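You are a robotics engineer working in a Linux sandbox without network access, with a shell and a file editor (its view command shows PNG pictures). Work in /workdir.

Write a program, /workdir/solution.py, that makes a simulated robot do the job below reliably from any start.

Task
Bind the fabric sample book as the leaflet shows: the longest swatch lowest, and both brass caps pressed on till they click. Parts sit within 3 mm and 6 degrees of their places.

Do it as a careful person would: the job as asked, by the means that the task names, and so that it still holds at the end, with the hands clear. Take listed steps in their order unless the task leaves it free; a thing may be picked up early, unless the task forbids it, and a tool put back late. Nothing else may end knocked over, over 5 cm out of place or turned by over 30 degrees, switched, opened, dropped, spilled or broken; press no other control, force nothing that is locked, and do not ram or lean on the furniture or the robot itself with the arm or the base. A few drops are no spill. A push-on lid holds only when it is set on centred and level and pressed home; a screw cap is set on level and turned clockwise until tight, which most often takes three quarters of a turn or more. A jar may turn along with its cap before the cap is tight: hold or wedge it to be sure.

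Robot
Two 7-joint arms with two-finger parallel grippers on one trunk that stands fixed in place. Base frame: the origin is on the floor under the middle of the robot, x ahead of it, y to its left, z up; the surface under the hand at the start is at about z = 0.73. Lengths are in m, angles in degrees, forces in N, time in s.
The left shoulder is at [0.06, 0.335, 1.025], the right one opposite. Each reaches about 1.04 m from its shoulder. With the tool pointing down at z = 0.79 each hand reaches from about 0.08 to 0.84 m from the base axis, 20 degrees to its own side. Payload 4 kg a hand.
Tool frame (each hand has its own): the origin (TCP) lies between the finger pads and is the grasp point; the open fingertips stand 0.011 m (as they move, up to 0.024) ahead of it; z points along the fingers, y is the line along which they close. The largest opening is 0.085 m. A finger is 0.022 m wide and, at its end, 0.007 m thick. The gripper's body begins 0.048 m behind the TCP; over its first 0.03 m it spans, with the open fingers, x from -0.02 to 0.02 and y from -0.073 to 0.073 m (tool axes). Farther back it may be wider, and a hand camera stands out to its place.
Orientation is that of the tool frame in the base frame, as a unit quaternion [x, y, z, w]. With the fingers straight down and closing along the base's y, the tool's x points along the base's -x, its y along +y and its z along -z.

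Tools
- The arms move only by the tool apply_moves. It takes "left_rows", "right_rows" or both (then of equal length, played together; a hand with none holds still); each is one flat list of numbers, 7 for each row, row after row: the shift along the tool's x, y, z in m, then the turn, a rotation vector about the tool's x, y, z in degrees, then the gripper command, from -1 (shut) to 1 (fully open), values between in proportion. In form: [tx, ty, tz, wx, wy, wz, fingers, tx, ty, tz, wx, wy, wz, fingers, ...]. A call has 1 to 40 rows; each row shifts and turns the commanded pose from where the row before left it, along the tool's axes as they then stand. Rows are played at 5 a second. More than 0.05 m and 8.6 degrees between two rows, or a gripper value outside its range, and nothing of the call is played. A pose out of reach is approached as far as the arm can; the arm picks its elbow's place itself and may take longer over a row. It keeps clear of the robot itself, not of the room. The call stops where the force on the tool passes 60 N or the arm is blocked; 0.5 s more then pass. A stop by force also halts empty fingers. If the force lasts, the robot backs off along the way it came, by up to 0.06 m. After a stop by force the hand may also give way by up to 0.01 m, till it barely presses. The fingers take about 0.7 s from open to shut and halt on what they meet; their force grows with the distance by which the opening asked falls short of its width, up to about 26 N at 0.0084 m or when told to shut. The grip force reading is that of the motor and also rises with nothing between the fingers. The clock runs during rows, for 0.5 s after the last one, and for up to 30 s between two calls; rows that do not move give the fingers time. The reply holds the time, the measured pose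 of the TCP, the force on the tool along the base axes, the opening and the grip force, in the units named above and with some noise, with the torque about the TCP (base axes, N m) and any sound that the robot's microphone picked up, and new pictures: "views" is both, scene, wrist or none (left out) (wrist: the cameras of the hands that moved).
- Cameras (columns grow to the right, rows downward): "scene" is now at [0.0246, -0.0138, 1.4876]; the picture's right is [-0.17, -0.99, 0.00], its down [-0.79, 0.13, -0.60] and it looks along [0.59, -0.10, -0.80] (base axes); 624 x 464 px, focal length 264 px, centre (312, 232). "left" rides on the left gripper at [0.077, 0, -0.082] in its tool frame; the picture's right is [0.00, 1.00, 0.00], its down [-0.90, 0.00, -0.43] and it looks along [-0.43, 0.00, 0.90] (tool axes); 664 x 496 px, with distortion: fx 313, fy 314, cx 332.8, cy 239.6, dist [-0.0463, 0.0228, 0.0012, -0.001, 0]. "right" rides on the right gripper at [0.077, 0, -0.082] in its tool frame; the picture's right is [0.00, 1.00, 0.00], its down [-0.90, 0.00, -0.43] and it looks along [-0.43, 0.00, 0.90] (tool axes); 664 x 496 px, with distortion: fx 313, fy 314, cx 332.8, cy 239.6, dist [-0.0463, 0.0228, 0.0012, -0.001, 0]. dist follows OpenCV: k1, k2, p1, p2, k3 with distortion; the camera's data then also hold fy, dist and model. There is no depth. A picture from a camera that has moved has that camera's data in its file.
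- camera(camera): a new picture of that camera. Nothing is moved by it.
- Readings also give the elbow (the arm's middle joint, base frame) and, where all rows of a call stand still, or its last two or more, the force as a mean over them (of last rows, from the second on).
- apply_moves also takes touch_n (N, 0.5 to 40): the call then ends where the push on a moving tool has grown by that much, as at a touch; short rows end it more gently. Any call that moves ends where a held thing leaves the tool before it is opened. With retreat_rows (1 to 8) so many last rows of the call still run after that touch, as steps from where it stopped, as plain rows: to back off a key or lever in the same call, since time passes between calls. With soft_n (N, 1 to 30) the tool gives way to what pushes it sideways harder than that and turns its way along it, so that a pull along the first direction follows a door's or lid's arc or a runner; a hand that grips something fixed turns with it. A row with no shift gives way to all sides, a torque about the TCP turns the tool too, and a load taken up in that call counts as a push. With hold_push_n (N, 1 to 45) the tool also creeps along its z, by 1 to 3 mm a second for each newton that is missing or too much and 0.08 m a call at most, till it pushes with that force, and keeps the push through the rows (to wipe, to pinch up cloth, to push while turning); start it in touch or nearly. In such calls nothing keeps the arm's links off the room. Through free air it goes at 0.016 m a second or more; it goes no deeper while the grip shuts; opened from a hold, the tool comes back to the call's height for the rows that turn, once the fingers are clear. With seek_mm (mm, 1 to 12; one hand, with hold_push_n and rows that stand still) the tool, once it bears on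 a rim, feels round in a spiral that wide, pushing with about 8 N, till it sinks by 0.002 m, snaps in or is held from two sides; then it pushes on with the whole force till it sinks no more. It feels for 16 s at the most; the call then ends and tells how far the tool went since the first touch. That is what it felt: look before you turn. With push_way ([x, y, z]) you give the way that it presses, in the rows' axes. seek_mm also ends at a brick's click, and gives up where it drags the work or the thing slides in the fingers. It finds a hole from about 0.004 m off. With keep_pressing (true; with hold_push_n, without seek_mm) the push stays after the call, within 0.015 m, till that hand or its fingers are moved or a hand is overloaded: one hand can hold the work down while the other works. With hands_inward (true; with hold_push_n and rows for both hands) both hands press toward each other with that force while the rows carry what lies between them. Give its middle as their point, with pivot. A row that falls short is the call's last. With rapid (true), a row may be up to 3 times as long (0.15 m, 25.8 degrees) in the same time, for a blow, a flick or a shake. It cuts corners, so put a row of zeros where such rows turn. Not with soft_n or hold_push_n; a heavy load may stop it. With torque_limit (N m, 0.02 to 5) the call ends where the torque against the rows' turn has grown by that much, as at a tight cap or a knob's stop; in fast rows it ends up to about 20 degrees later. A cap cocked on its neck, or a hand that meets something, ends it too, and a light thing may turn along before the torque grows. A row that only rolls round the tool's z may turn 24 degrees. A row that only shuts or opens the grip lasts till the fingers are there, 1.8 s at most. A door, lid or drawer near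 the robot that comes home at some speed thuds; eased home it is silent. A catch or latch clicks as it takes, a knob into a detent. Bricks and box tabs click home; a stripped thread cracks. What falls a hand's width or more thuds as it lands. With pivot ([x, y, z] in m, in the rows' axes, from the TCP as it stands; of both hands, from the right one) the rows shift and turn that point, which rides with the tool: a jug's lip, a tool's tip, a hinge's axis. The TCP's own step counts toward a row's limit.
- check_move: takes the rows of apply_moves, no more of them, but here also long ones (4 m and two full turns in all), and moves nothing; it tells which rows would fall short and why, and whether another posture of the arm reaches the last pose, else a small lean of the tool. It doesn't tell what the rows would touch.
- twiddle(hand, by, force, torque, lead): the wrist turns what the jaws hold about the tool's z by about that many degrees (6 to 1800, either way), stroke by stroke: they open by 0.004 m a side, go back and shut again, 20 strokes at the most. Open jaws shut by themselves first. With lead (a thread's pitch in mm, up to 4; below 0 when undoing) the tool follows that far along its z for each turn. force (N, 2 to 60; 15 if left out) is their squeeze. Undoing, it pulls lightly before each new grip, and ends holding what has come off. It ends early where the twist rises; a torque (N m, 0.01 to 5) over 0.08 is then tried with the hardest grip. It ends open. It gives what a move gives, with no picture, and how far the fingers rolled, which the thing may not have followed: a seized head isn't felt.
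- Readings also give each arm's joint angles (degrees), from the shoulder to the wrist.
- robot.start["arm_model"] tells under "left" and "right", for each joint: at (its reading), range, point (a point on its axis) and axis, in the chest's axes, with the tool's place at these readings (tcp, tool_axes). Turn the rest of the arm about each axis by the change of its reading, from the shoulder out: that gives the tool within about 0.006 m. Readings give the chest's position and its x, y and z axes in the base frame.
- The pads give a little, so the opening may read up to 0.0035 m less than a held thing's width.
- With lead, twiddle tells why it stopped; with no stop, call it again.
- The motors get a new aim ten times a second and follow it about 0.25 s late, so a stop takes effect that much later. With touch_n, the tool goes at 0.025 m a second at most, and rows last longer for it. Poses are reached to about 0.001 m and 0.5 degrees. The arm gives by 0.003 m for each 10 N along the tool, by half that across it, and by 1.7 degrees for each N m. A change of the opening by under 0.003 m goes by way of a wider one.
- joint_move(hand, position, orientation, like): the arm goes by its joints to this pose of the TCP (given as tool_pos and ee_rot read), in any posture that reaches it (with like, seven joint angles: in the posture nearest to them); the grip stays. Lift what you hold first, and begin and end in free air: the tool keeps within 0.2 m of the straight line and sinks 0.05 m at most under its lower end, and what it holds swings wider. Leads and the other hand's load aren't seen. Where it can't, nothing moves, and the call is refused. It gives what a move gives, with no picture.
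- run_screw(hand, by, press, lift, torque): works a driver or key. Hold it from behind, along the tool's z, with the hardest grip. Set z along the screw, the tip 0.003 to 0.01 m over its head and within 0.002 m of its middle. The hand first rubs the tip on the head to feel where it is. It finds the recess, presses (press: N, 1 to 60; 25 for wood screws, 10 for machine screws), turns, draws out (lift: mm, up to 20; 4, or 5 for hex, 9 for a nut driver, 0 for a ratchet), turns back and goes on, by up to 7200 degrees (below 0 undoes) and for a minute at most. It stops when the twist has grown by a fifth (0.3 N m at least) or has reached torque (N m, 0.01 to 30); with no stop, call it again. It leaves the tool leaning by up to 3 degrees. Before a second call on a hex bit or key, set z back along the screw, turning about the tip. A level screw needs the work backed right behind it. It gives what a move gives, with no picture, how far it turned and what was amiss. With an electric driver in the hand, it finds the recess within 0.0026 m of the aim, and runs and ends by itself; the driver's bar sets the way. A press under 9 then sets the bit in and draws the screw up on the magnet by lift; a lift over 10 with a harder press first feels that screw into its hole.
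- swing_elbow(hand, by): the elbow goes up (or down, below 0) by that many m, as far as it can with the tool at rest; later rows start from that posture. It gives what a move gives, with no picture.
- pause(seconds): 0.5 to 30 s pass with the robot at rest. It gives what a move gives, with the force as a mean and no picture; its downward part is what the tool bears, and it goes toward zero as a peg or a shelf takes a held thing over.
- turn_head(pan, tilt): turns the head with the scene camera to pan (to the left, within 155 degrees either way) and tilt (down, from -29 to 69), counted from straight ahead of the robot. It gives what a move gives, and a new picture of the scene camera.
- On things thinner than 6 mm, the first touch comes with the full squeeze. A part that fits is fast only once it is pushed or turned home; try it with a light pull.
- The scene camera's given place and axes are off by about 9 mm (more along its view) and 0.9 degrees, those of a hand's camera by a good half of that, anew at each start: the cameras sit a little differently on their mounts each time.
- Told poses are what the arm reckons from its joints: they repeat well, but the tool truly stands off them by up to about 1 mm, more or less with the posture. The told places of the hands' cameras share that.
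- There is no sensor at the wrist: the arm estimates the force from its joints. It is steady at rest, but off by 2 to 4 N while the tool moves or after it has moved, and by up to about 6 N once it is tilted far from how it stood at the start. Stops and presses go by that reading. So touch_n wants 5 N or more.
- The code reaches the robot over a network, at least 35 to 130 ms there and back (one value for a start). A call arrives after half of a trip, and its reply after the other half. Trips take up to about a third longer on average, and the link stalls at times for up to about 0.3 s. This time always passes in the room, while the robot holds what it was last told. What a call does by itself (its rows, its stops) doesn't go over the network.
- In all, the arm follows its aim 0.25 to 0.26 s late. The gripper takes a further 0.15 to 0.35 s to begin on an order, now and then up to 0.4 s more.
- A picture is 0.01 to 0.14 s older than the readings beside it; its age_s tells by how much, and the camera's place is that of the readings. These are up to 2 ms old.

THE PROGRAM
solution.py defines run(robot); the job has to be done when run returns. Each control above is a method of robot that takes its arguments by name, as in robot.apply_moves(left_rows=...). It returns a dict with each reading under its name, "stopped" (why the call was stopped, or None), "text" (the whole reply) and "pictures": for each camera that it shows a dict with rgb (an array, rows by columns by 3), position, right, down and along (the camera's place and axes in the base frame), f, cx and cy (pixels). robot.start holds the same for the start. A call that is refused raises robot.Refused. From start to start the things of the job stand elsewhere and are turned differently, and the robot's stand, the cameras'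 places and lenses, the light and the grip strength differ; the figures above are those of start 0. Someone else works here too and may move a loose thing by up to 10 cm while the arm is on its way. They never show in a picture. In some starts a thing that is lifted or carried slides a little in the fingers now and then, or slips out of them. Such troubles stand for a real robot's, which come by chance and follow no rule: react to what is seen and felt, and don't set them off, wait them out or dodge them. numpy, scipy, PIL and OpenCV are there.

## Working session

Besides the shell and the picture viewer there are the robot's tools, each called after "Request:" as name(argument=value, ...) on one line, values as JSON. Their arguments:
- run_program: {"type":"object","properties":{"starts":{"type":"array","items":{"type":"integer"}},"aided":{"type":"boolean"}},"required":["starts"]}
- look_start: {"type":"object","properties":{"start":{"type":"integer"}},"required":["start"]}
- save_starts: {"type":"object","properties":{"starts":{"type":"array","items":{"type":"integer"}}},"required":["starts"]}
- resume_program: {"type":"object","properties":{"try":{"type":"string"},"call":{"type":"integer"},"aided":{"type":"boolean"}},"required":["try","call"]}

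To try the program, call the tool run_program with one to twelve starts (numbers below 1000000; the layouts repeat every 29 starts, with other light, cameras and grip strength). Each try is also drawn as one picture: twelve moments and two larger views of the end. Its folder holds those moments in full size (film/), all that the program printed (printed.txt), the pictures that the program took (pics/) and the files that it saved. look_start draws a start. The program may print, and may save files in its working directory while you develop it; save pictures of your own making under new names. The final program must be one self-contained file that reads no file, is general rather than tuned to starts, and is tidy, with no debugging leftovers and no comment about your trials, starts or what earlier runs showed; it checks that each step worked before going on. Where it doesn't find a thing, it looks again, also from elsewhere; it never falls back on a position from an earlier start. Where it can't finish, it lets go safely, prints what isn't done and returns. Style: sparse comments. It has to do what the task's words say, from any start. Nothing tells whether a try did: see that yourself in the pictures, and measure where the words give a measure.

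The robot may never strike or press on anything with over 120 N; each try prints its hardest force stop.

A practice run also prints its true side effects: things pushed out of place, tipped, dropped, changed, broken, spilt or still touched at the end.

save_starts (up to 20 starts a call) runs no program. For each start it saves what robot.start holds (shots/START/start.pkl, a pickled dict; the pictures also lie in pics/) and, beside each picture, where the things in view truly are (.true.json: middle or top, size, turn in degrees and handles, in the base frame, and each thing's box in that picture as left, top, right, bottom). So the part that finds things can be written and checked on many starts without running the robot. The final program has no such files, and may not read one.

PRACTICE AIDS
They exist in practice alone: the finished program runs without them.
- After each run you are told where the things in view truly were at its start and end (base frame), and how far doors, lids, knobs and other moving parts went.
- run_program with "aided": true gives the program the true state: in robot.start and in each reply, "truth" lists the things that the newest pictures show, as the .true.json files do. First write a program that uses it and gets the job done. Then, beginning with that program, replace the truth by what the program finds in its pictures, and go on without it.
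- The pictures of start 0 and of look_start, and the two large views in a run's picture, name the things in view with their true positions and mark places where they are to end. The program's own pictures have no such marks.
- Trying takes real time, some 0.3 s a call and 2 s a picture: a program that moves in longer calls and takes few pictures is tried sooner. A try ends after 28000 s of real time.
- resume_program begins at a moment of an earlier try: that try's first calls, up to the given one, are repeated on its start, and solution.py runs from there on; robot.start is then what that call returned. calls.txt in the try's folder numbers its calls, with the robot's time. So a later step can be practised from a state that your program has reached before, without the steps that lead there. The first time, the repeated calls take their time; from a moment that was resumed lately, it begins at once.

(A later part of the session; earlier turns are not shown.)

```bash
cd /workdir; cat > tr.py <<'E'
import json,pickle,sys
def things(s):
    out={}
    for c in ['scene','left','right']:
        d=json.load(open(f'shots/{s}/pics/000_{c}.true.json'))
        for t in d['things']:
            out[(t['name'],tuple(t['centre']))]=t
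    return list(out.values())
if __name__=='__main__':
  for s in range(29):
    st=pickle.load(open(f'shots/{s}/start.pkl','rb'))
    print('==',s,st['left_tool_pos'],st['right_tool_pos'],st['head pan, tilt'],st['chest position'])
    for t in things(s):
        if s<4 or any(k in t['name'] for k in ['board','rest','post cap','bar']):
            print('   ',t['name'],t['centre'],t['size'],t['yaw'])
E
python3 tr.py
```

```text
== 0 [0.5227, 0.1499, 1.0064] [0.46, -0.2897, 1.0674] [-9.7, 53.1] [-0.0001, 0.0, 1.0248]
    sample book back board [0.692, -0.048, 0.76] [0.07, 0.176, 0.06] -90.0
    blue twill swatch [0.704, -0.129, 0.744] [0.05, 0.16, 0.004] -88.0
    yellow tweed swatch [0.726, 0.125, 0.744] [0.05, 0.143, 0.004] -86.0
    green velvet swatch [0.565, -0.211, 0.744] [0.05, 0.126, 0.004] -88.0
    pink linen swatch [0.575, 0.038, 0.744] [0.05, 0.109, 0.004] -86.0
    grey wool swatch [0.562, 0.113, 0.744] [0.05, 0.092, 0.004] -86.0
    red canvas swatch [0.705, -0.205, 0.744] [0.05, 0.075, 0.004] -88.0
    teal corduroy swatch [0.542, -0.136, 0.744] [0.05, 0.058, 0.004] -88.0
    sample book clamp bar [0.692, 0.047, 0.746] [0.058, 0.028, 0.008] -86.0
    brass post cap [0.475, 0.095, 0.736] [0.015, 0.015, 0.013] 8.0
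    brass post cap [0.514, -0.276, 0.736] [0.015, 0.015, 0.013] -169.0
    ribbed card rest [0.659, 0.082, 0.736] [0.128, 0.3, 0.012] -86.0
    black screw foot [0.715, -0.485, 0.841] [0.032, 0.032, 0.018] -90.0
    ribbed card rest [0.643, -0.17, 0.736] [0.128, 0.3, 0.012] -88.0
    grey leg baluster [0.715, -0.485, 0.796] [0.042, 0.04, 0.026] -90.0
    dark leg collar [0.715, -0.485, 0.778] [0.044, 0.042, 0.01] -90.0
== 1 [0.5351, 0.2609, 0.9755] [0.5127, -0.1806, 1.0416] [-10.9, 54.6] [0.0, 0.0001, 1.0249]
    sample book back board [0.616, -0.065, 0.76] [0.07, 0.176, 0.06] -91.0
    blue twill swatch [0.668, -0.168, 0.744] [0.05, 0.16, 0.004] -81.0
    yellow tweed swatch [0.673, 0.132, 0.744] [0.05, 0.143, 0.004] -86.0
    green velvet swatch [0.54, -0.265, 0.744] [0.05, 0.126, 0.004] -81.0
    pink linen swatch [0.522, 0.045, 0.744] [0.05, 0.109, 0.004] -86.0
    grey wool swatch [0.509, 0.12, 0.744] [0.05, 0.092, 0.004] -86.0
    red canvas swatch [0.678, -0.243, 0.744] [0.05, 0.075, 0.004] -81.0
    teal corduroy swatch [0.508, -0.193, 0.744] [0.05, 0.058, 0.004] -81.0
    sample book clamp bar [0.639, 0.053, 0.746] [0.058, 0.028, 0.008] -86.0
    brass post cap [0.481, -0.086, 0.736] [0.015, 0.015, 0.013] -135.0
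    brass post cap [0.759, -0.01, 0.736] [0.015, 0.015, 0.013] 110.0
    ribbed card rest [0.606, 0.089, 0.736] [0.128, 0.3, 0.012] -86.0
    ribbed card rest [0.613, -0.215, 0.736] [0.128, 0.3, 0.012] -81.0
    black screw foot [0.665, -0.485, 0.841] [0.032, 0.032, 0.018] -90.0
    brass leg ferrule [0.665, -0.485, 0.826] [0.026, 0.025, 0.01] -90.0
    new beech bobbin [0.725, -0.355, 0.742] [0.05, 0.048, 0.025] -90.0
== 2 [0.528, 0.2437, 1.0115] [0.4697, -0.2737, 1.0295] [7.9, 62.4] [0.0001, 0.0002, 1.0248]
    sample book back board [0.67, -0.061, 0.76] [0.07, 0.176, 0.06] -90.0
    blue twill swatch [0.664, -0.173, 0.744] [0.05, 0.16, 0.004] -79.0
    yellow tweed swatch [0.653, 0.114, 0.744] [0.05, 0.143, 0.004] -90.0
    green velvet swatch [0.538, -0.274, 0.744] [0.05, 0.126, 0.004] -79.0
    pink linen swatch [0.497, 0.037, 0.744] [0.05, 0.109, 0.004] -90.0
    grey wool swatch [0.488, 0.113, 0.744] [0.05, 0.092, 0.004] -90.0
    red canvas swatch [0.675, -0.248, 0.744] [0.05, 0.075, 0.004] -79.0
    teal corduroy swatch [0.504, -0.203, 0.744] [0.05, 0.058, 0.004] -79.0
    sample book clamp bar [0.614, 0.038, 0.746] [0.058, 0.028, 0.008] -90.0
    brass post cap [0.596, 0.167, 0.736] [0.015, 0.015, 0.013] 0.0
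    brass post cap [0.497, -0.058, 0.736] [0.015, 0.015, 0.013] 171.0
    ribbed card rest [0.584, 0.076, 0.736] [0.128, 0.3, 0.012] -90.0
    ribbed card rest [0.61, -0.222, 0.736] [0.128, 0.3, 0.012] -79.0
    black screw foot [0.665, -0.485, 0.841] [0.032, 0.032, 0.018] -90.0
    brass leg ferrule [0.665, -0.485, 0.826] [0.026, 0.025, 0.01] -90.0
    white leg bead [0.665, -0.485, 0.815] [0.034, 0.032, 0.012] -90.0
== 3 [0.4532, 0.3003, 1.0715] [0.5268, -0.1339, 0.9688] [24.2, 46.6] [0.0, 0.0, 1.0247]
    sample book back board [0.659, 0.052, 0.76] [0.07, 0.176, 0.06] -91.0
    blue twill swatch [0.685, -0.049, 0.744] [0.05, 0.16, 0.004] -87.0
    yellow tweed swatch [0.689, 0.222, 0.744] [0.05, 0.143, 0.004] -87.0
    green velvet swatch [0.547, -0.132, 0.744] [0.05, 0.126, 0.004] -87.0
    pink linen swatch [0.536, 0.138, 0.744] [0.05, 0.109, 0.004] -87.0
    grey wool swatch [0.524, 0.214, 0.744] [0.05, 0.092, 0.004] -87.0
    red canvas swatch [0.687, -0.125, 0.744] [0.05, 0.075, 0.004] -87.0
    teal corduroy swatch [0.523, -0.058, 0.744] [0.05, 0.058, 0.004] -87.0
    sample book clamp bar [0.652, 0.144, 0.746] [0.058, 0.028, 0.008] -87.0
    brass post cap [0.439, 0.003, 0.736] [0.015, 0.015, 0.013] -156.0
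    brass post cap [0.521, 0.039, 0.736] [0.015, 0.015, 0.013] -38.0
    ribbed card rest [0.625, -0.09, 0.736] [0.128, 0.3, 0.012] -87.0
    black screw foot [0.665, -0.385, 0.841] [0.032, 0.032, 0.018] -90.0
    brass leg ferrule [0.665, -0.385, 0.826] [0.026, 0.025, 0.01] -90.0
    new beech bobbin [0.725, -0.255, 0.742] [0.05, 0.048, 0.025] -90.0
    white leg bead [0.665, -0.385, 0.815] [0.034, 0.032, 0.012] -90.0
== 4 [0.5068, 0.1956, 1.038] [0.4199, -0.1874, 1.074] [-2.5, 52.5] [0.0001, -0.0002, 1.0247]
    sample book back board [0.642, 0.002, 0.76] [0.07, 0.176, 0.06] -90.0
    sample book clamp bar [0.62, 0.094, 0.746] [0.058, 0.028, 0.008] -86.0
    brass post cap [0.59, -0.253, 0.736] [0.015, 0.015, 0.013] 13.0
    brass post cap [0.654, -0.254, 0.736] [0.015, 0.015, 0.013] -112.0
    ribbed card rest [0.587, 0.13, 0.736] [0.128, 0.3, 0.012] -86.0
    ribbed card rest [0.621, -0.113, 0.736] [0.128, 0.3, 0.012] -90.0
== 5 [0.515, 0.1744, 0.9779] [0.5053, -0.203, 0.9984] [-0.6, 52.8] [-0.0001, -0.0001, 1.0247]
    sample book back board [0.649, -0.046, 0.76] [0.07, 0.176, 0.06] -85.0
    sample book clamp bar [0.654, 0.059, 0.746] [0.058, 0.028, 0.008] -89.0
    brass post cap [0.522, -0.083, 0.736] [0.015, 0.015, 0.013] -164.0
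    brass post cap [0.521, -0.012, 0.736] [0.015, 0.015, 0.013] -102.0
    ribbed card rest [0.623, 0.097, 0.736] [0.128, 0.3, 0.012] -89.0
    ribbed card rest [0.624, -0.219, 0.736] [0.128, 0.3, 0.012] -91.0
== 6 [0.488, 0.2405, 1.0526] [0.4437, -0.1193, 1.0387] [-8.6, 59.6] [0.0001, -0.0, 1.0246]
    sample book back board [0.642, 0.052, 0.76] [0.07, 0.176, 0.06] -90.0
    sample book clamp bar [0.641, 0.14, 0.746] [0.058, 0.028, 0.008] -90.0
    brass post cap [0.692, -0.189, 0.736] [0.015, 0.015, 0.013] 127.0
    brass post cap [0.434, 0.088, 0.736] [0.015, 0.015, 0.013] -57.0
    ribbed card rest [0.611, 0.178, 0.736] [0.128, 0.3, 0.012] -90.0
    ribbed card rest [0.62, -0.074, 0.736] [0.128, 0.3, 0.012] -90.0
== 7 [0.4686, 0.2752, 1.0231] [0.4505, -0.0916, 1.0396] [11.2, 51.0] [0.0, 0.0, 1.0248]
    sample book back board [0.721, 0.105, 0.76] [0.07, 0.176, 0.06] -86.0
    sample book clamp bar [0.7, 0.19, 0.746] [0.058, 0.028, 0.008] -90.0
    brass post cap [0.485, 0.245, 0.736] [0.015, 0.015, 0.013] -60.0
    brass post cap [0.581, 0.061, 0.736] [0.015, 0.015, 0.013] -1.0
    ribbed card rest [0.67, 0.228, 0.736] [0.128, 0.3, 0.012] -90.0
    ribbed card rest [0.654, -0.044, 0.736] [0.128, 0.3, 0.012] -96.0
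== 8 [0.453, 0.0765, 1.0701] [0.4549, -0.2977, 1.0615] [-13.2, 55.3] [0.0001, 0.0, 1.0249]
    sample book back board [0.633, -0.106, 0.76] [0.07, 0.176, 0.06] -91.0
    sample book clamp bar [0.573, 0.004, 0.746] [0.058, 0.028, 0.008] -87.0
    brass post cap [0.674, -0.337, 0.736] [0.015, 0.015, 0.013] -100.0
    brass post cap [0.476, -0.324, 0.736] [0.015, 0.015, 0.013] -65.0
    ribbed card rest [0.541, 0.041, 0.736] [0.128, 0.3, 0.012] -87.0
    ribbed card rest [0.57, -0.224, 0.736] [0.128, 0.3, 0.012] -90.0
== 9 [0.5004, 0.213, 0.9947] [0.4796, -0.2549, 1.0193] [1.1, 45.3] [0.0, -0.0001, 1.0248]
    sample book back board [0.671, -0.082, 0.76] [0.07, 0.176, 0.06] -85.0
    sample book clamp bar [0.65, 0.04, 0.746] [0.058, 0.028, 0.008] -90.0
    brass post cap [0.549, 0.169, 0.736] [0.015, 0.015, 0.013] 36.0
    brass post cap [0.535, -0.106, 0.736] [0.015, 0.015, 0.013] 160.0
    ribbed card rest [0.598, -0.219, 0.736] [0.128, 0.3, 0.012] -85.0
    ribbed card rest [0.62, 0.078, 0.736] [0.128, 0.3, 0.012] -90.0
== 10 [0.5549, 0.3388, 1.0005] [0.5248, -0.1401, 0.9781] [26.7, 61.3] [0.0001, -0.0001, 1.0247]
    sample book back board [0.621, 0.098, 0.76] [0.07, 0.176, 0.06] 91.0
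    sample book clamp bar [0.622, 0.188, 0.746] [0.058, 0.028, 0.008] -88.0
    brass post cap [0.767, 0.129, 0.736] [0.015, 0.015, 0.013] -128.0
    brass post cap [0.531, -0.121, 0.736] [0.015, 0.015, 0.013] -7.0
    ribbed card rest [0.619, -0.024, 0.736] [0.128, 0.3, 0.012] -92.0
    ribbed card rest [0.591, 0.225, 0.736] [0.128, 0.3, 0.012] -88.0
== 11 [0.4813, 0.2517, 0.9981] [0.5176, -0.1655, 0.9993] [18.5, 58.8] [-0.0002, -0.0001, 1.0249]
    sample book back board [0.661, 0.062, 0.76] [0.07, 0.176, 0.06] -90.0
    sample book clamp bar [0.687, 0.148, 0.746] [0.058, 0.028, 0.008] -88.0
    brass post cap [0.527, -0.171, 0.736] [0.015, 0.015, 0.013] -157.0
    brass post cap [0.49, -0.003, 0.736] [0.015, 0.015, 0.013] 36.0
    ribbed card rest [0.67, -0.074, 0.736] [0.128, 0.3, 0.012] -90.0
    ribbed card rest [0.656, 0.185, 0.736] [0.128, 0.3, 0.012] -88.0
== 12 [0.4854, 0.2453, 1.0141] [0.5142, -0.1757, 1.0156] [5.7, 51.7] [0.0, 0.0002, 1.0249]
    sample book back board [0.706, 0.041, 0.76] [0.07, 0.176, 0.06] -85.0
    sample book clamp bar [0.688, 0.148, 0.746] [0.058, 0.028, 0.008] -84.0
    brass post cap [0.577, 0.059, 0.736] [0.015, 0.015, 0.013] 30.0
    brass post cap [0.512, -0.183, 0.736] [0.015, 0.015, 0.013] -62.0
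    ribbed card rest [0.647, -0.082, 0.736] [0.128, 0.3, 0.012] -90.0
    ribbed card rest [0.654, 0.183, 0.736] [0.128, 0.3, 0.012] -84.0
== 13 [0.4548, 0.2975, 1.0607] [0.5311, -0.1145, 1.0] [6.4, 52.2] [-0.0001, 0.0002, 1.0248]
    sample book back board [0.647, 0.091, 0.76] [0.07, 0.176, 0.06] -90.0
    sample book clamp bar [0.643, 0.19, 0.746] [0.058, 0.028, 0.008] -91.0
    brass post cap [0.474, 0.116, 0.736] [0.015, 0.015, 0.013] -1.0
    brass post cap [0.523, 0.082, 0.736] [0.015, 0.015, 0.013] 25.0
    ribbed card rest [0.62, -0.024, 0.736] [0.128, 0.3, 0.012] -90.0
== 14 [0.5506, 0.3006, 0.9731] [0.5157, -0.1692, 1.0422] [6.8, 52.2] [0.0001, -0.0001, 1.0249]
    sample book back board [0.73, -0.018, 0.76] [0.07, 0.176, 0.06] -77.0
    sample book clamp bar [0.7, 0.09, 0.746] [0.058, 0.028, 0.008] -90.0
    brass post cap [0.53, 0.031, 0.736] [0.015, 0.015, 0.013] 176.0
    brass post cap [0.493, 0.003, 0.736] [0.015, 0.015, 0.013] 138.0
    ribbed card rest [0.67, 0.128, 0.736] [0.128, 0.3, 0.012] -90.0
    ribbed card rest [0.638, -0.161, 0.736] [0.128, 0.3, 0.012] -90.0
== 15 [0.489, 0.2364, 1.0342] [0.5226, -0.1488, 1.0305] [-1.7, 50.0] [0.0001, 0.0, 1.0247]
    sample book back board [0.719, 0.067, 0.76] [0.07, 0.176, 0.06] -92.0
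    sample book clamp bar [0.739, 0.155, 0.746] [0.058, 0.028, 0.008] -89.0
    brass post cap [0.642, -0.186, 0.736] [0.015, 0.015, 0.013] -1.0
    brass post cap [0.54, 0.077, 0.736] [0.015, 0.015, 0.013] -150.0
    ribbed card rest [0.695, -0.065, 0.736] [0.128, 0.3, 0.012] -90.0
    ribbed card rest [0.708, 0.192, 0.736] [0.128, 0.3, 0.012] -89.0
== 16 [0.5114, 0.1844, 1.0099] [0.502, -0.2074, 1.008] [0.9, 56.0] [-0.0002, -0.0001, 1.0247]
    sample book back board [0.611, -0.051, 0.76] [0.07, 0.176, 0.06] -90.0
    sample book clamp bar [0.581, 0.043, 0.746] [0.058, 0.028, 0.008] -90.0
    brass post cap [0.498, -0.337, 0.736] [0.015, 0.015, 0.013] -32.0
    brass post cap [0.459, 0.171, 0.736] [0.015, 0.015, 0.013] -83.0
    ribbed card rest [0.556, -0.19, 0.736] [0.128, 0.3, 0.012] -85.0
    ribbed card rest [0.551, 0.081, 0.736] [0.128, 0.3, 0.012] -90.0
== 17 [0.5121, 0.1815, 1.0321] [0.5119, -0.1819, 0.9886] [-1.1, 51.9] [-0.0, 0.0001, 1.0248]
    sample book back board [0.642, -0.014, 0.76] [0.07, 0.176, 0.06] -100.0
    sample book clamp bar [0.654, 0.087, 0.746] [0.058, 0.028, 0.008] -88.0
    brass post cap [0.479, 0.027, 0.736] [0.015, 0.015, 0.013] -176.0
    brass post cap [0.521, 0.01, 0.736] [0.015, 0.015, 0.013] -26.0
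    ribbed card rest [0.606, -0.145, 0.736] [0.128, 0.3, 0.012] -90.0
    ribbed card rest [0.622, 0.123, 0.736] [0.128, 0.3, 0.012] -88.0
== 18 [0.5267, 0.2953, 1.0247] [0.4507, -0.0893, 1.07] [15.4, 49.2] [0.0, -0.0, 1.0247]
    sample book back board [0.682, 0.112, 0.76] [0.07, 0.176, 0.06] -87.0
    sample book clamp bar [0.704, 0.207, 0.746] [0.058, 0.028, 0.008] -91.0
    brass post cap [0.565, -0.121, 0.736] [0.015, 0.015, 0.013] -28.0
    brass post cap [0.483, 0.129, 0.736] [0.015, 0.015, 0.013] -67.0
    ribbed card rest [0.675, 0.245, 0.736] [0.128, 0.3, 0.012] -91.0
    ribbed card rest [0.671, -0.021, 0.736] [0.128, 0.3, 0.012] -93.0
== 19 [0.4834, 0.2475, 1.0516] [0.511, -0.185, 0.9928] [-0.4, 49.4] [-0.0, -0.0001, 1.0249]
    sample book back board [0.741, 0.054, 0.76] [0.07, 0.176, 0.06] -91.0
    sample book clamp bar [0.701, 0.157, 0.746] [0.058, 0.028, 0.008] -90.0
    brass post cap [0.618, -0.198, 0.736] [0.015, 0.015, 0.013] -105.0
    brass post cap [0.56, -0.184, 0.736] [0.015, 0.015, 0.013] -126.0
    ribbed card rest [0.67, -0.074, 0.736] [0.128, 0.3, 0.012] -90.0
== 20 [0.4908, 0.2335, 1.0261] [0.5003, -0.213, 1.012] [1.1, 58.4] [0.0, 0.0001, 1.0249]
    sample book back board [0.635, 0.001, 0.76] [0.07, 0.176, 0.06] -90.0
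    sample book clamp bar [0.65, 0.09, 0.746] [0.058, 0.028, 0.008] -90.0
    brass post cap [0.762, -0.239, 0.736] [0.015, 0.015, 0.013] 127.0
    brass post cap [0.636, 0.219, 0.736] [0.015, 0.015, 0.013] -128.0
    ribbed card rest [0.608, -0.126, 0.736] [0.128, 0.3, 0.012] -90.0
    ribbed card rest [0.62, 0.128, 0.736] [0.128, 0.3, 0.012] -90.0
== 21 [0.5106, 0.1864, 1.0114] [0.5255, -0.3419, 0.9743] [12.7, 63.0] [-0.0002, 0.0001, 1.0248]
    sample book back board [0.642, -0.048, 0.76] [0.07, 0.176, 0.06] -90.0
    sample book clamp bar [0.635, 0.042, 0.746] [0.058, 0.028, 0.008] -96.0
    brass post cap [0.461, -0.034, 0.736] [0.015, 0.015, 0.013] 155.0
    brass post cap [0.739, -0.271, 0.736] [0.015, 0.015, 0.013] 178.0
== 22 [0.4749, 0.264, 1.0132] [0.5116, -0.184, 0.9965] [1.7, 43.8] [-0.0001, 0.0002, 1.025]
    sample book back board [0.642, 0.052, 0.76] [0.07, 0.176, 0.06] -90.0
    sample book clamp bar [0.647, 0.143, 0.746] [0.058, 0.028, 0.008] -88.0
    brass post cap [0.522, 0.029, 0.736] [0.015, 0.015, 0.013] 35.0
    brass post cap [0.504, -0.209, 0.736] [0.015, 0.015, 0.013] 0.0
    ribbed card rest [0.59, -0.071, 0.736] [0.128, 0.3, 0.012] -92.0
== 23 [0.4888, 0.2377, 1.0388] [0.5323, -0.1062, 0.9827] [-4.6, 51.9] [0.0, -0.0, 1.0247]
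    sample book back board [0.706, 0.052, 0.76] [0.07, 0.176, 0.06] -93.0
    sample book clamp bar [0.7, 0.14, 0.746] [0.058, 0.028, 0.008] -90.0
    brass post cap [0.522, 0.053, 0.736] [0.015, 0.015, 0.013] 1.0
    brass post cap [0.562, 0.079, 0.736] [0.015, 0.015, 0.013] 99.0
    ribbed card rest [0.661, -0.119, 0.736] [0.128, 0.3, 0.012] -80.0
    ribbed card rest [0.67, 0.178, 0.736] [0.128, 0.3, 0.012] -90.0
== 24 [0.5218, 0.1514, 0.9968] [0.4931, -0.2276, 1.0145] [2.4, 56.0] [-0.0001, -0.0001, 1.0248]
    sample book back board [0.579, -0.056, 0.76] [0.07, 0.176, 0.06] -92.0
    sample book clamp bar [0.585, 0.041, 0.746] [0.058, 0.028, 0.008] -90.0
    brass post cap [0.444, -0.072, 0.736] [0.015, 0.015, 0.013] 117.0
    brass post cap [0.398, -0.027, 0.736] [0.015, 0.015, 0.013] 18.0
    ribbed card rest [0.554, 0.079, 0.736] [0.128, 0.3, 0.012] -90.0
    ribbed card rest [0.568, -0.202, 0.736] [0.128, 0.3, 0.012] -95.0
== 25 [0.5113, 0.3402, 1.0112] [0.449, -0.1, 1.069] [-0.2, 51.3] [-0.0001, -0.0, 1.0247]
    sample book back board [0.564, 0.038, 0.76] [0.07, 0.176, 0.06] -95.0
    sample book clamp bar [0.702, 0.136, 0.746] [0.058, 0.028, 0.008] -92.0
    brass post cap [0.486, 0.177, 0.736] [0.015, 0.015, 0.013] 64.0
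    brass post cap [0.637, 0.271, 0.736] [0.015, 0.015, 0.013] 48.0
    ribbed card rest [0.674, 0.175, 0.736] [0.128, 0.3, 0.012] -92.0
    ribbed card rest [0.654, -0.101, 0.736] [0.128, 0.3, 0.012] -92.0
== 26 [0.5167, 0.1687, 0.9928] [0.4968, -0.2206, 1.062] [-12.1, 51.4] [-0.0, 0.0, 1.0248]
    sample book back board [0.696, -0.057, 0.76] [0.07, 0.176, 0.06] -85.0
    sample book clamp bar [0.709, 0.031, 0.746] [0.058, 0.028, 0.008] -89.0
    brass post cap [0.554, -0.082, 0.736] [0.015, 0.015, 0.013] 174.0
    brass post cap [0.54, -0.048, 0.736] [0.015, 0.015, 0.013] -13.0
    ribbed card rest [0.679, 0.069, 0.736] [0.128, 0.3, 0.012] -89.0
    ribbed card rest [0.66, -0.221, 0.736] [0.128, 0.3, 0.012] -87.0
== 27 [0.4681, 0.2754, 1.0651] [0.5341, -0.1026, 1.0077] [8.0, 51.9] [-0.0001, -0.0, 1.0246]
    sample book back board [0.643, 0.064, 0.76] [0.07, 0.176, 0.06] -88.0
    sample book clamp bar [0.654, 0.153, 0.746] [0.058, 0.028, 0.008] -88.0
    brass post cap [0.442, 0.179, 0.736] [0.015, 0.015, 0.013] 9.0
    brass post cap [0.445, 0.214, 0.736] [0.015, 0.015, 0.013] 44.0
    ribbed card rest [0.613, -0.064, 0.736] [0.128, 0.3, 0.012] -90.0
== 28 [0.5085, 0.1902, 1.004] [0.5169, -0.1657, 0.9799] [0.2, 54.9] [0.0, -0.0001, 1.0248]
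    sample book back board [0.63, -0.046, 0.76] [0.07, 0.176, 0.06] -90.0
    sample book clamp bar [0.6, 0.04, 0.746] [0.058, 0.028, 0.008] -90.0
    brass post cap [0.464, -0.038, 0.736] [0.015, 0.015, 0.013] 84.0
    brass post cap [0.391, 0.139, 0.736] [0.015, 0.015, 0.013] 88.0
    ribbed card rest [0.546, -0.199, 0.736] [0.128, 0.3, 0.012] -99.0
    ribbed card rest [0.57, 0.078, 0.736] [0.128, 0.3, 0.012] -90.0
```

```bash
cd /workdir; mkdir -p v; python3 -c "
import cv2,numpy as np
for name,ss in [('a',range(0,6)),('b',range(6,12)),('c',range(12,18)),('d',range(18,24)),('e',[24,25,26,27,28,28])]:
    ims=[cv2.imread(f'shots/{s}/pics/000_right.png') for s in ss]
    cv2.imwrite(f'v/r_{name}.png',np.vstack([np.hstack(ims[:3]),np.hstack(ims[3:])]))
ims=[cv2.imread(f'shots/{s}/pics/000_scene.png') for s in [1,2,3,7,10,25]]
cv2.imwrite(f'v/s.png',np.vstack([np.hstack(ims[:3]),np.hstack(ims[3:])]))
"
python3 - <<'E'
import sys; sys.path.insert(0,'/workdir')
import os; os.chdir('/workdir')
from tr import things
for s in range(29):
    print(s,[(t['name'].split()[0],t['size'][1],t['yaw']) for t in things(s) if 'swatch' in t['name']], sorted(set(t['name'] for t in things(s) if not any(k in t['name'] for k in ['swatch','board','rest','post cap','bar']))))
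E
```

```text
0 [('blue', 0.16, -88.0), ('yellow', 0.143, -86.0), ('green', 0.126, -88.0), ('pink', 0.109, -86.0), ('grey', 0.092, -86.0), ('red', 0.075, -88.0), ('teal', 0.058, -88.0)] ['black screw foot', 'dark leg collar', 'grey leg baluster']
1 [('blue', 0.16, -81.0), ('yellow', 0.143, -86.0), ('green', 0.126, -81.0), ('pink', 0.109, -86.0), ('grey', 0.092, -86.0), ('red', 0.075, -81.0), ('teal', 0.058, -81.0)] ['black screw foot', 'brass leg ferrule', 'new beech bobbin']
2 [('blue', 0.16, -79.0), ('yellow', 0.143, -90.0), ('green', 0.126, -79.0), ('pink', 0.109, -90.0), ('grey', 0.092, -90.0), ('red', 0.075, -79.0), ('teal', 0.058, -79.0)] ['black screw foot', 'brass leg ferrule', 'white leg bead']
3 [('blue', 0.16, -87.0), ('yellow', 0.143, -87.0), ('green', 0.126, -87.0), ('pink', 0.109, -87.0), ('grey', 0.092, -87.0), ('red', 0.075, -87.0), ('teal', 0.058, -87.0)] ['black screw foot', 'brass leg ferrule', 'new beech bobbin', 'white leg bead']
4 [('blue', 0.16, -90.0), ('yellow', 0.143, -86.0), ('green', 0.126, -90.0), ('pink', 0.109, -86.0), ('grey', 0.092, -86.0), ('red', 0.075, -90.0), ('teal', 0.058, -90.0)] ['black screw foot', 'brass leg ferrule', 'white leg bead']
5 [('blue', 0.16, -91.0), ('yellow', 0.143, -89.0), ('green', 0.126, -91.0), ('pink', 0.109, -89.0), ('grey', 0.092, -89.0), ('red', 0.075, -91.0), ('teal', 0.058, -91.0)] ['black screw foot', 'brass leg ferrule', 'new beech bobbin']
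6 [('blue', 0.16, -90.0), ('yellow', 0.143, -90.0), ('green', 0.126, -90.0), ('pink', 0.109, -90.0), ('grey', 0.092, -90.0), ('red', 0.075, -90.0), ('teal', 0.058, -90.0)] ['black screw foot', 'brass leg ferrule', 'white leg bead']
7 [('blue', 0.16, -96.0), ('yellow', 0.143, -90.0), ('green', 0.126, -96.0), ('pink', 0.109, -90.0), ('grey', 0.092, -90.0), ('red', 0.075, -96.0), ('teal', 0.058, -96.0)] ['black screw foot', 'grey leg baluster', 'white leg bead']
8 [('blue', 0.16, -90.0), ('yellow', 0.143, -87.0), ('green', 0.126, -90.0), ('pink', 0.109, -87.0), ('grey', 0.092, -87.0), ('red', 0.075, -90.0), ('teal', 0.058, -90.0)] ['black screw foot', 'brass leg ferrule', 'white leg bead']
9 [('blue', 0.16, -85.0), ('yellow', 0.143, -90.0), ('green', 0.126, -85.0), ('pink', 0.109, -90.0), ('grey', 0.092, -90.0), ('red', 0.075, -85.0), ('teal', 0.058, -85.0)] ['black screw foot', 'brass leg ferrule', 'white leg bead']
10 [('blue', 0.16, -92.0), ('yellow', 0.143, -88.0), ('green', 0.126, -92.0), ('pink', 0.109, -88.0), ('grey', 0.092, -88.0), ('red', 0.075, -92.0), ('teal', 0.058, -92.0)] ['black screw foot', 'brass leg ferrule', 'white leg bead']
11 [('blue', 0.16, -90.0), ('yellow', 0.143, -88.0), ('green', 0.126, -90.0), ('pink', 0.109, -88.0), ('grey', 0.092, -88.0), ('red', 0.075, -90.0), ('teal', 0.058, -90.0)] ['black screw foot', 'brass leg ferrule', 'white leg bead']
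12 [('blue', 0.16, -90.0), ('yellow', 0.143, -84.0), ('green', 0.126, -90.0), ('pink', 0.109, -84.0), ('grey', 0.092, -84.0), ('red', 0.075, -90.0), ('teal', 0.058, -90.0)] ['black screw foot', 'grey leg baluster', 'white leg bead']
13 [('blue', 0.16, -90.0), ('yellow', 0.143, -91.0), ('green', 0.126, -90.0), ('pink', 0.109, -91.0), ('grey', 0.092, -91.0), ('red', 0.075, -90.0), ('teal', 0.058, -90.0)] ['black screw foot', 'brass leg ferrule', 'grey leg baluster', 'white leg bead']
14 [('blue', 0.16, -90.0), ('yellow', 0.143, -90.0), ('green', 0.126, -90.0), ('pink', 0.109, -90.0), ('grey', 0.092, -90.0), ('red', 0.075, -90.0), ('teal', 0.058, -90.0)] ['black screw foot', 'brass leg ferrule', 'white leg bead']
15 [('blue', 0.16, -90.0), ('yellow', 0.143, -89.0), ('green', 0.126, -90.0), ('pink', 0.109, -89.0), ('grey', 0.092, -89.0), ('red', 0.075, -90.0), ('teal', 0.058, -90.0)] ['black screw foot', 'grey leg baluster', 'white leg bead']
16 [('blue', 0.16, -85.0), ('yellow', 0.143, -90.0), ('green', 0.126, -85.0), ('pink', 0.109, -90.0), ('grey', 0.092, -90.0), ('red', 0.075, -85.0), ('teal', 0.058, -85.0)] ['black screw foot', 'brass leg ferrule', 'new beech bobbin']
17 [('blue', 0.16, -90.0), ('yellow', 0.143, -88.0), ('green', 0.126, -90.0), ('pink', 0.109, -88.0), ('grey', 0.092, -88.0), ('red', 0.075, -90.0), ('teal', 0.058, -90.0)] ['black screw foot', 'brass leg ferrule', 'white leg bead']
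18 [('blue', 0.16, -93.0), ('yellow', 0.143, -91.0), ('green', 0.126, -93.0), ('pink', 0.109, -91.0), ('grey', 0.092, -91.0), ('red', 0.075, -93.0), ('teal', 0.058, -93.0)] ['black screw foot', 'white leg bead']
19 [('blue', 0.16, -90.0), ('yellow', 0.143, -90.0), ('green', 0.126, -90.0), ('pink', 0.109, -90.0), ('grey', 0.092, -90.0), ('red', 0.075, -90.0), ('teal', 0.058, -90.0)] ['black screw foot', 'dark leg collar', 'grey leg baluster', 'white leg bead']
20 [('blue', 0.16, -90.0), ('yellow', 0.143, -90.0), ('green', 0.126, -90.0), ('pink', 0.109, -90.0), ('grey', 0.092, -90.0), ('red', 0.075, -90.0), ('teal', 0.058, -90.0)] ['black screw foot', 'brass leg ferrule', 'white leg bead']
21 [('blue', 0.16, -91.0), ('yellow', 0.143, -96.0), ('green', 0.126, -91.0), ('pink', 0.109, -96.0), ('grey', 0.092, -96.0), ('red', 0.075, -91.0), ('teal', 0.058, -91.0)] ['black screw foot', 'dark leg collar', 'grey leg baluster', 'split grey bobbin', 'white leg bead']
22 [('blue', 0.16, -92.0), ('yellow', 0.143, -88.0), ('green', 0.126, -92.0), ('pink', 0.109, -88.0), ('grey', 0.092, -88.0), ('red', 0.075, -92.0), ('teal', 0.058, -92.0)] ['black screw foot', 'brass leg ferrule', 'grey leg baluster', 'white leg bead']
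23 [('blue', 0.16, -80.0), ('yellow', 0.143, -90.0), ('green', 0.126, -80.0), ('pink', 0.109, -90.0), ('grey', 0.092, -90.0), ('red', 0.075, -80.0), ('teal', 0.058, -80.0)] ['black screw foot', 'brass leg ferrule', 'new beech bobbin']
24 [('blue', 0.16, -95.0), ('yellow', 0.143, -90.0), ('green', 0.126, -95.0), ('pink', 0.109, -90.0), ('grey', 0.092, -90.0), ('red', 0.075, -95.0), ('teal', 0.058, -95.0)] ['black screw foot', 'brass leg ferrule', 'white leg bead']
25 [('blue', 0.16, -92.0), ('yellow', 0.143, -92.0), ('green', 0.126, -92.0), ('pink', 0.109, -92.0), ('grey', 0.092, -92.0), ('red', 0.075, -92.0), ('teal', 0.058, -92.0)] []
26 [('blue', 0.16, -87.0), ('yellow', 0.143, -89.0), ('green', 0.126, -87.0), ('pink', 0.109, -89.0), ('grey', 0.092, -89.0), ('red', 0.075, -87.0), ('teal', 0.058, -87.0)] ['black screw foot', 'brass leg ferrule', 'white leg bead']
27 [('blue', 0.16, -90.0), ('yellow', 0.143, -88.0), ('green', 0.126, -90.0), ('pink', 0.109, -88.0), ('grey', 0.092, -88.0), ('red', 0.075, -90.0), ('teal', 0.058, -90.0)] ['black screw foot', 'brass leg ferrule', 'new beech bobbin', 'white leg bead']
28 [('blue', 0.16, -99.0), ('yellow', 0.143, -90.0), ('green', 0.126, -99.0), ('pink', 0.109, -90.0), ('grey', 0.092, -90.0), ('red', 0.075, -99.0), ('teal', 0.058, -99.0)] ['black screw foot', 'brass leg ferrule', 'new beech bobbin']
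```

View /workdir/v/r_b.png

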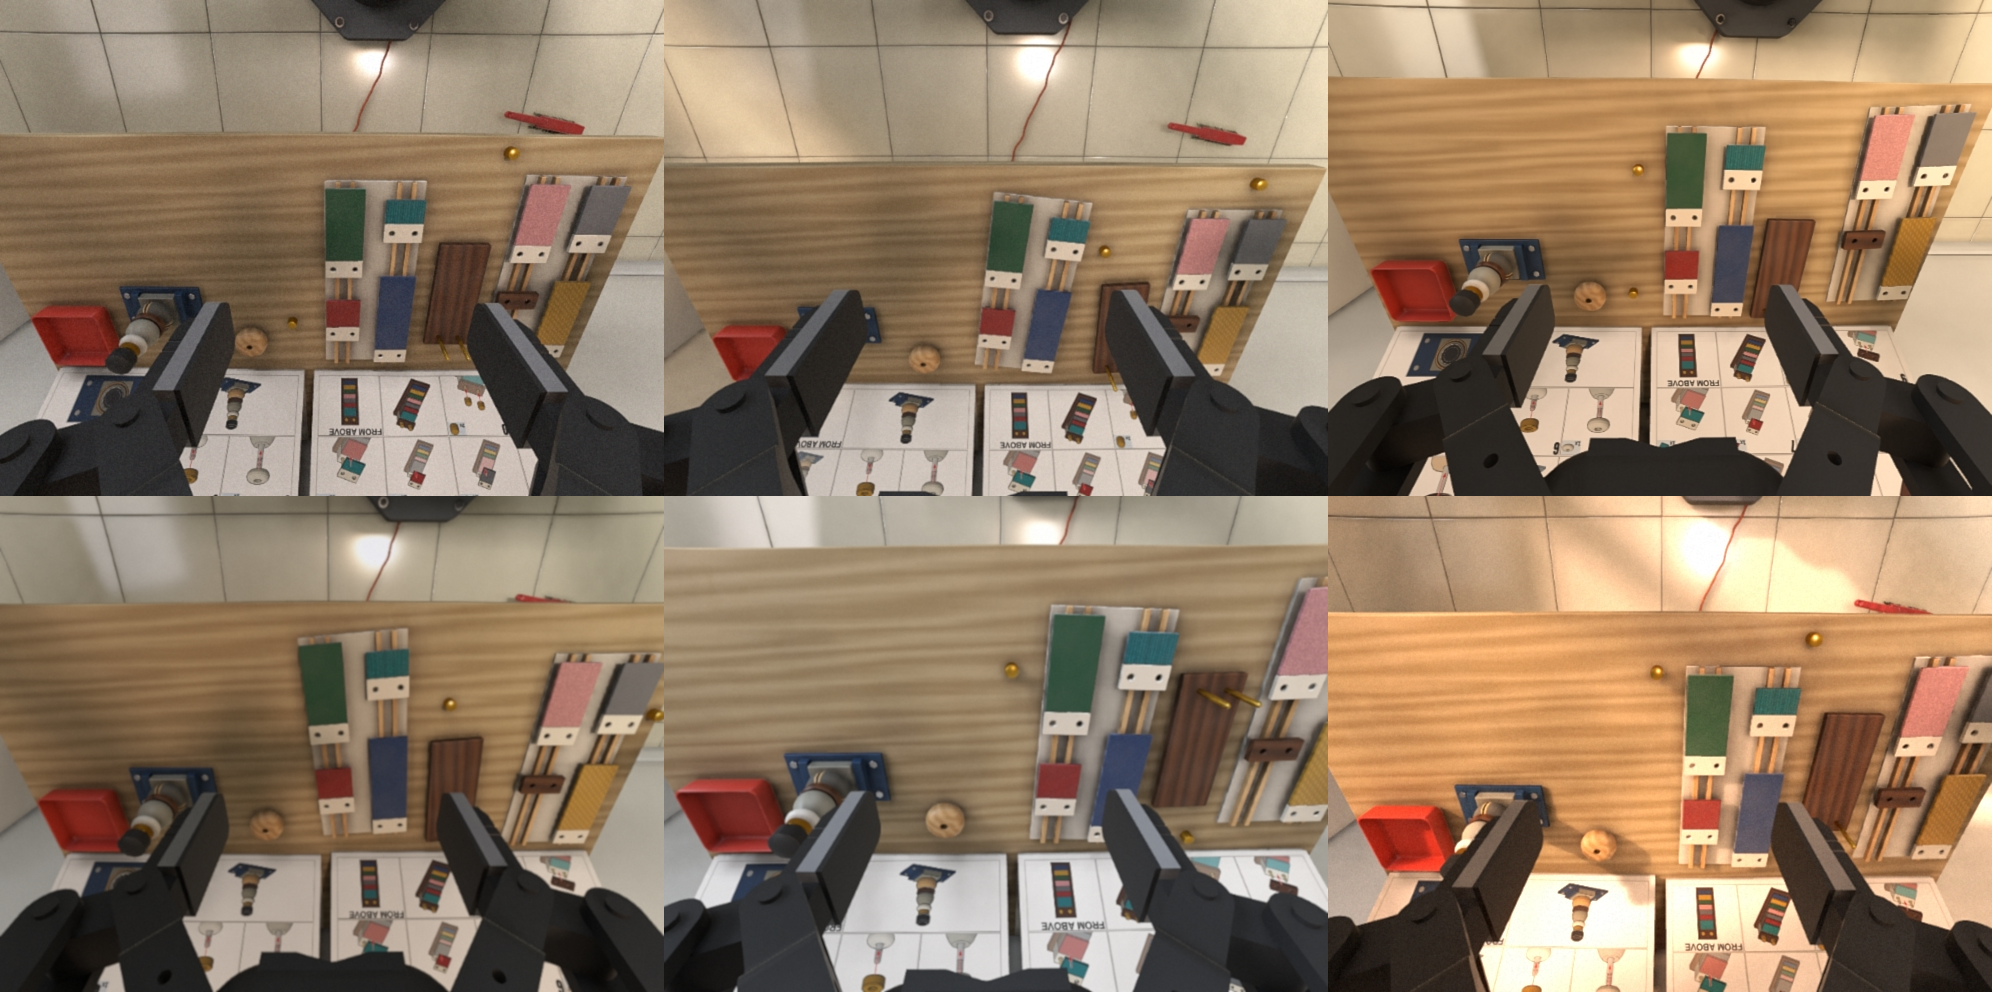

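View /workdir/v/s.png

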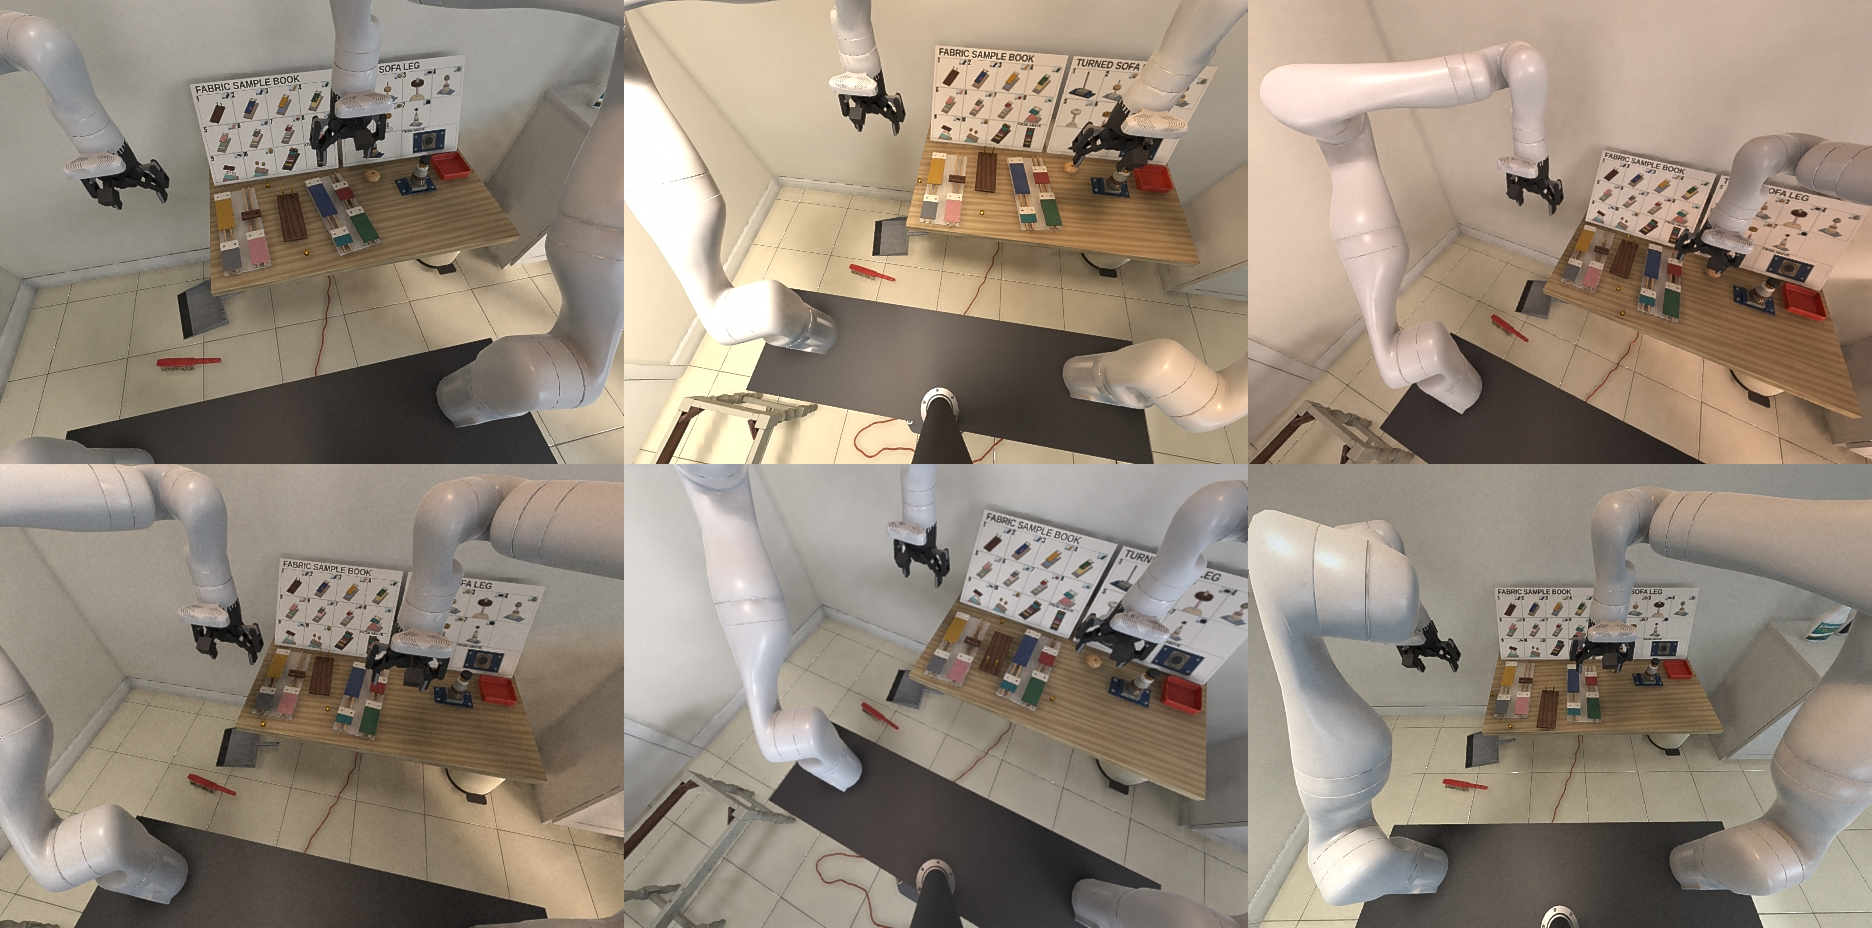

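```bash
cd /workdir; cat > lib0.py <<'E'
import numpy as np, cv2, pickle, json
from scipy.spatial.transform import Rotation as Rot
DOWN=Rot.from_quat([0,1,0,0])
def ori(yaw=0,pitch=0,roll=0):
    return Rot.from_euler('z',yaw,degrees=True)*Rot.from_euler('y',-pitch,degrees=True)*Rot.from_euler('x',roll,degrees=True)*DOWN
class Bot:
    def __init__(s,robot):
        s.r=robot; s.last=robot.start; s.g={h:(2*robot.start[h+'_gripper_width']/0.085-1) for h in('left','right')}
        s.g={h:float(np.clip(v,-1,1)) for h,v in s.g.items()}
        s.n=0
    def pose(s,h):
        return np.array(s.last[h+'_tool_pos']),Rot.from_quat(s.last[h+'_ee_rot'])
    def go(s,h,p,R=None,g=None,step=0.04,hold=0,**kw):
        p0,R0=s.pose(h)
        if R is None:R=R0
        if g is not None:s.g[h]=g
        p=np.array(p,float)
        rv=(R0.inv()*R).as_rotvec()
        n=int(max(1,np.ceil(np.linalg.norm(p-p0)/step),np.ceil(np.degrees(np.linalg.norm(rv))/8)))
        rows=[];Rc=R0
        for i in range(n):
            d=Rc.inv().apply((p-p0)/n)
            rows+=list(d)+list(np.degrees(rv/n))+[s.g[h]]
            Rc=Rc*Rot.from_rotvec(rv/n)
        rows+=[0,0,0,0,0,0,s.g[h]]*hold
        s.last=s.r.apply_moves(**{h+'_rows':[float(x) for x in rows]},**kw)
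        q,Q=s.pose(h)
        print(h,'go',np.round(p,4),'err',np.round((q-p)*1000,1),round(np.degrees((Q*R.inv()).magnitude()),2),'F',s.last[h+'_force'],'w',s.last[h+'_gripper_width'],s.last['stopped'],'t',s.last['clock'])
        return s.last
    def snap(s,h,name):
        o=s.r.camera(camera=h)
        pickle.dump(o,open(f'{name}.pkl','wb'))
        return o
E
cat > body.py <<'E'
def run(robot):
    b=Bot(robot)
    for t in robot.start['truth']: print(t)
    b.go('right',[0.45,-0.4,1.05])
    b.go('left',[0.60,-0.02,0.93],ori(0,45)); o=b.snap('left','leaf0'); print(o['text']); print(o.keys())
    b.go('left',[0.68,0.08,0.95],ori(0,45)); b.snap('left','leaf1')
    b.go('left',[0.68,-0.1,0.95],ori(0,45)); b.snap('left','leaf2')
    b.go('left',[0.70,0.08,0.85],ori(0,40)); b.snap('left','leaf3')
    b.go('left',[0.70,-0.1,0.85],ori(0,40)); b.snap('left','leaf4')
    b.go('left',[0.72,-0.048,0.83],ori(0,0)); b.snap('left','board')
    b.go('left',[0.70,0.047,0.80],ori(0,0)); b.snap('left','bar')
    b.go('left',[0.58,0.038,0.80],ori(0,0)); b.snap('left','pink')
    b.go('left',[0.50,0.095,0.78],ori(0,0)); b.snap('left','cap')
    b.go('left',[0.44,0.095,0.78],ori(0,40)); b.snap('left','cap2')
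    b.go('left',[0.58,-0.048,0.79],ori(0,40)); b.snap('left','board2')
E
cat lib0.py body.py > solution.py
```

```text
(no output)
```

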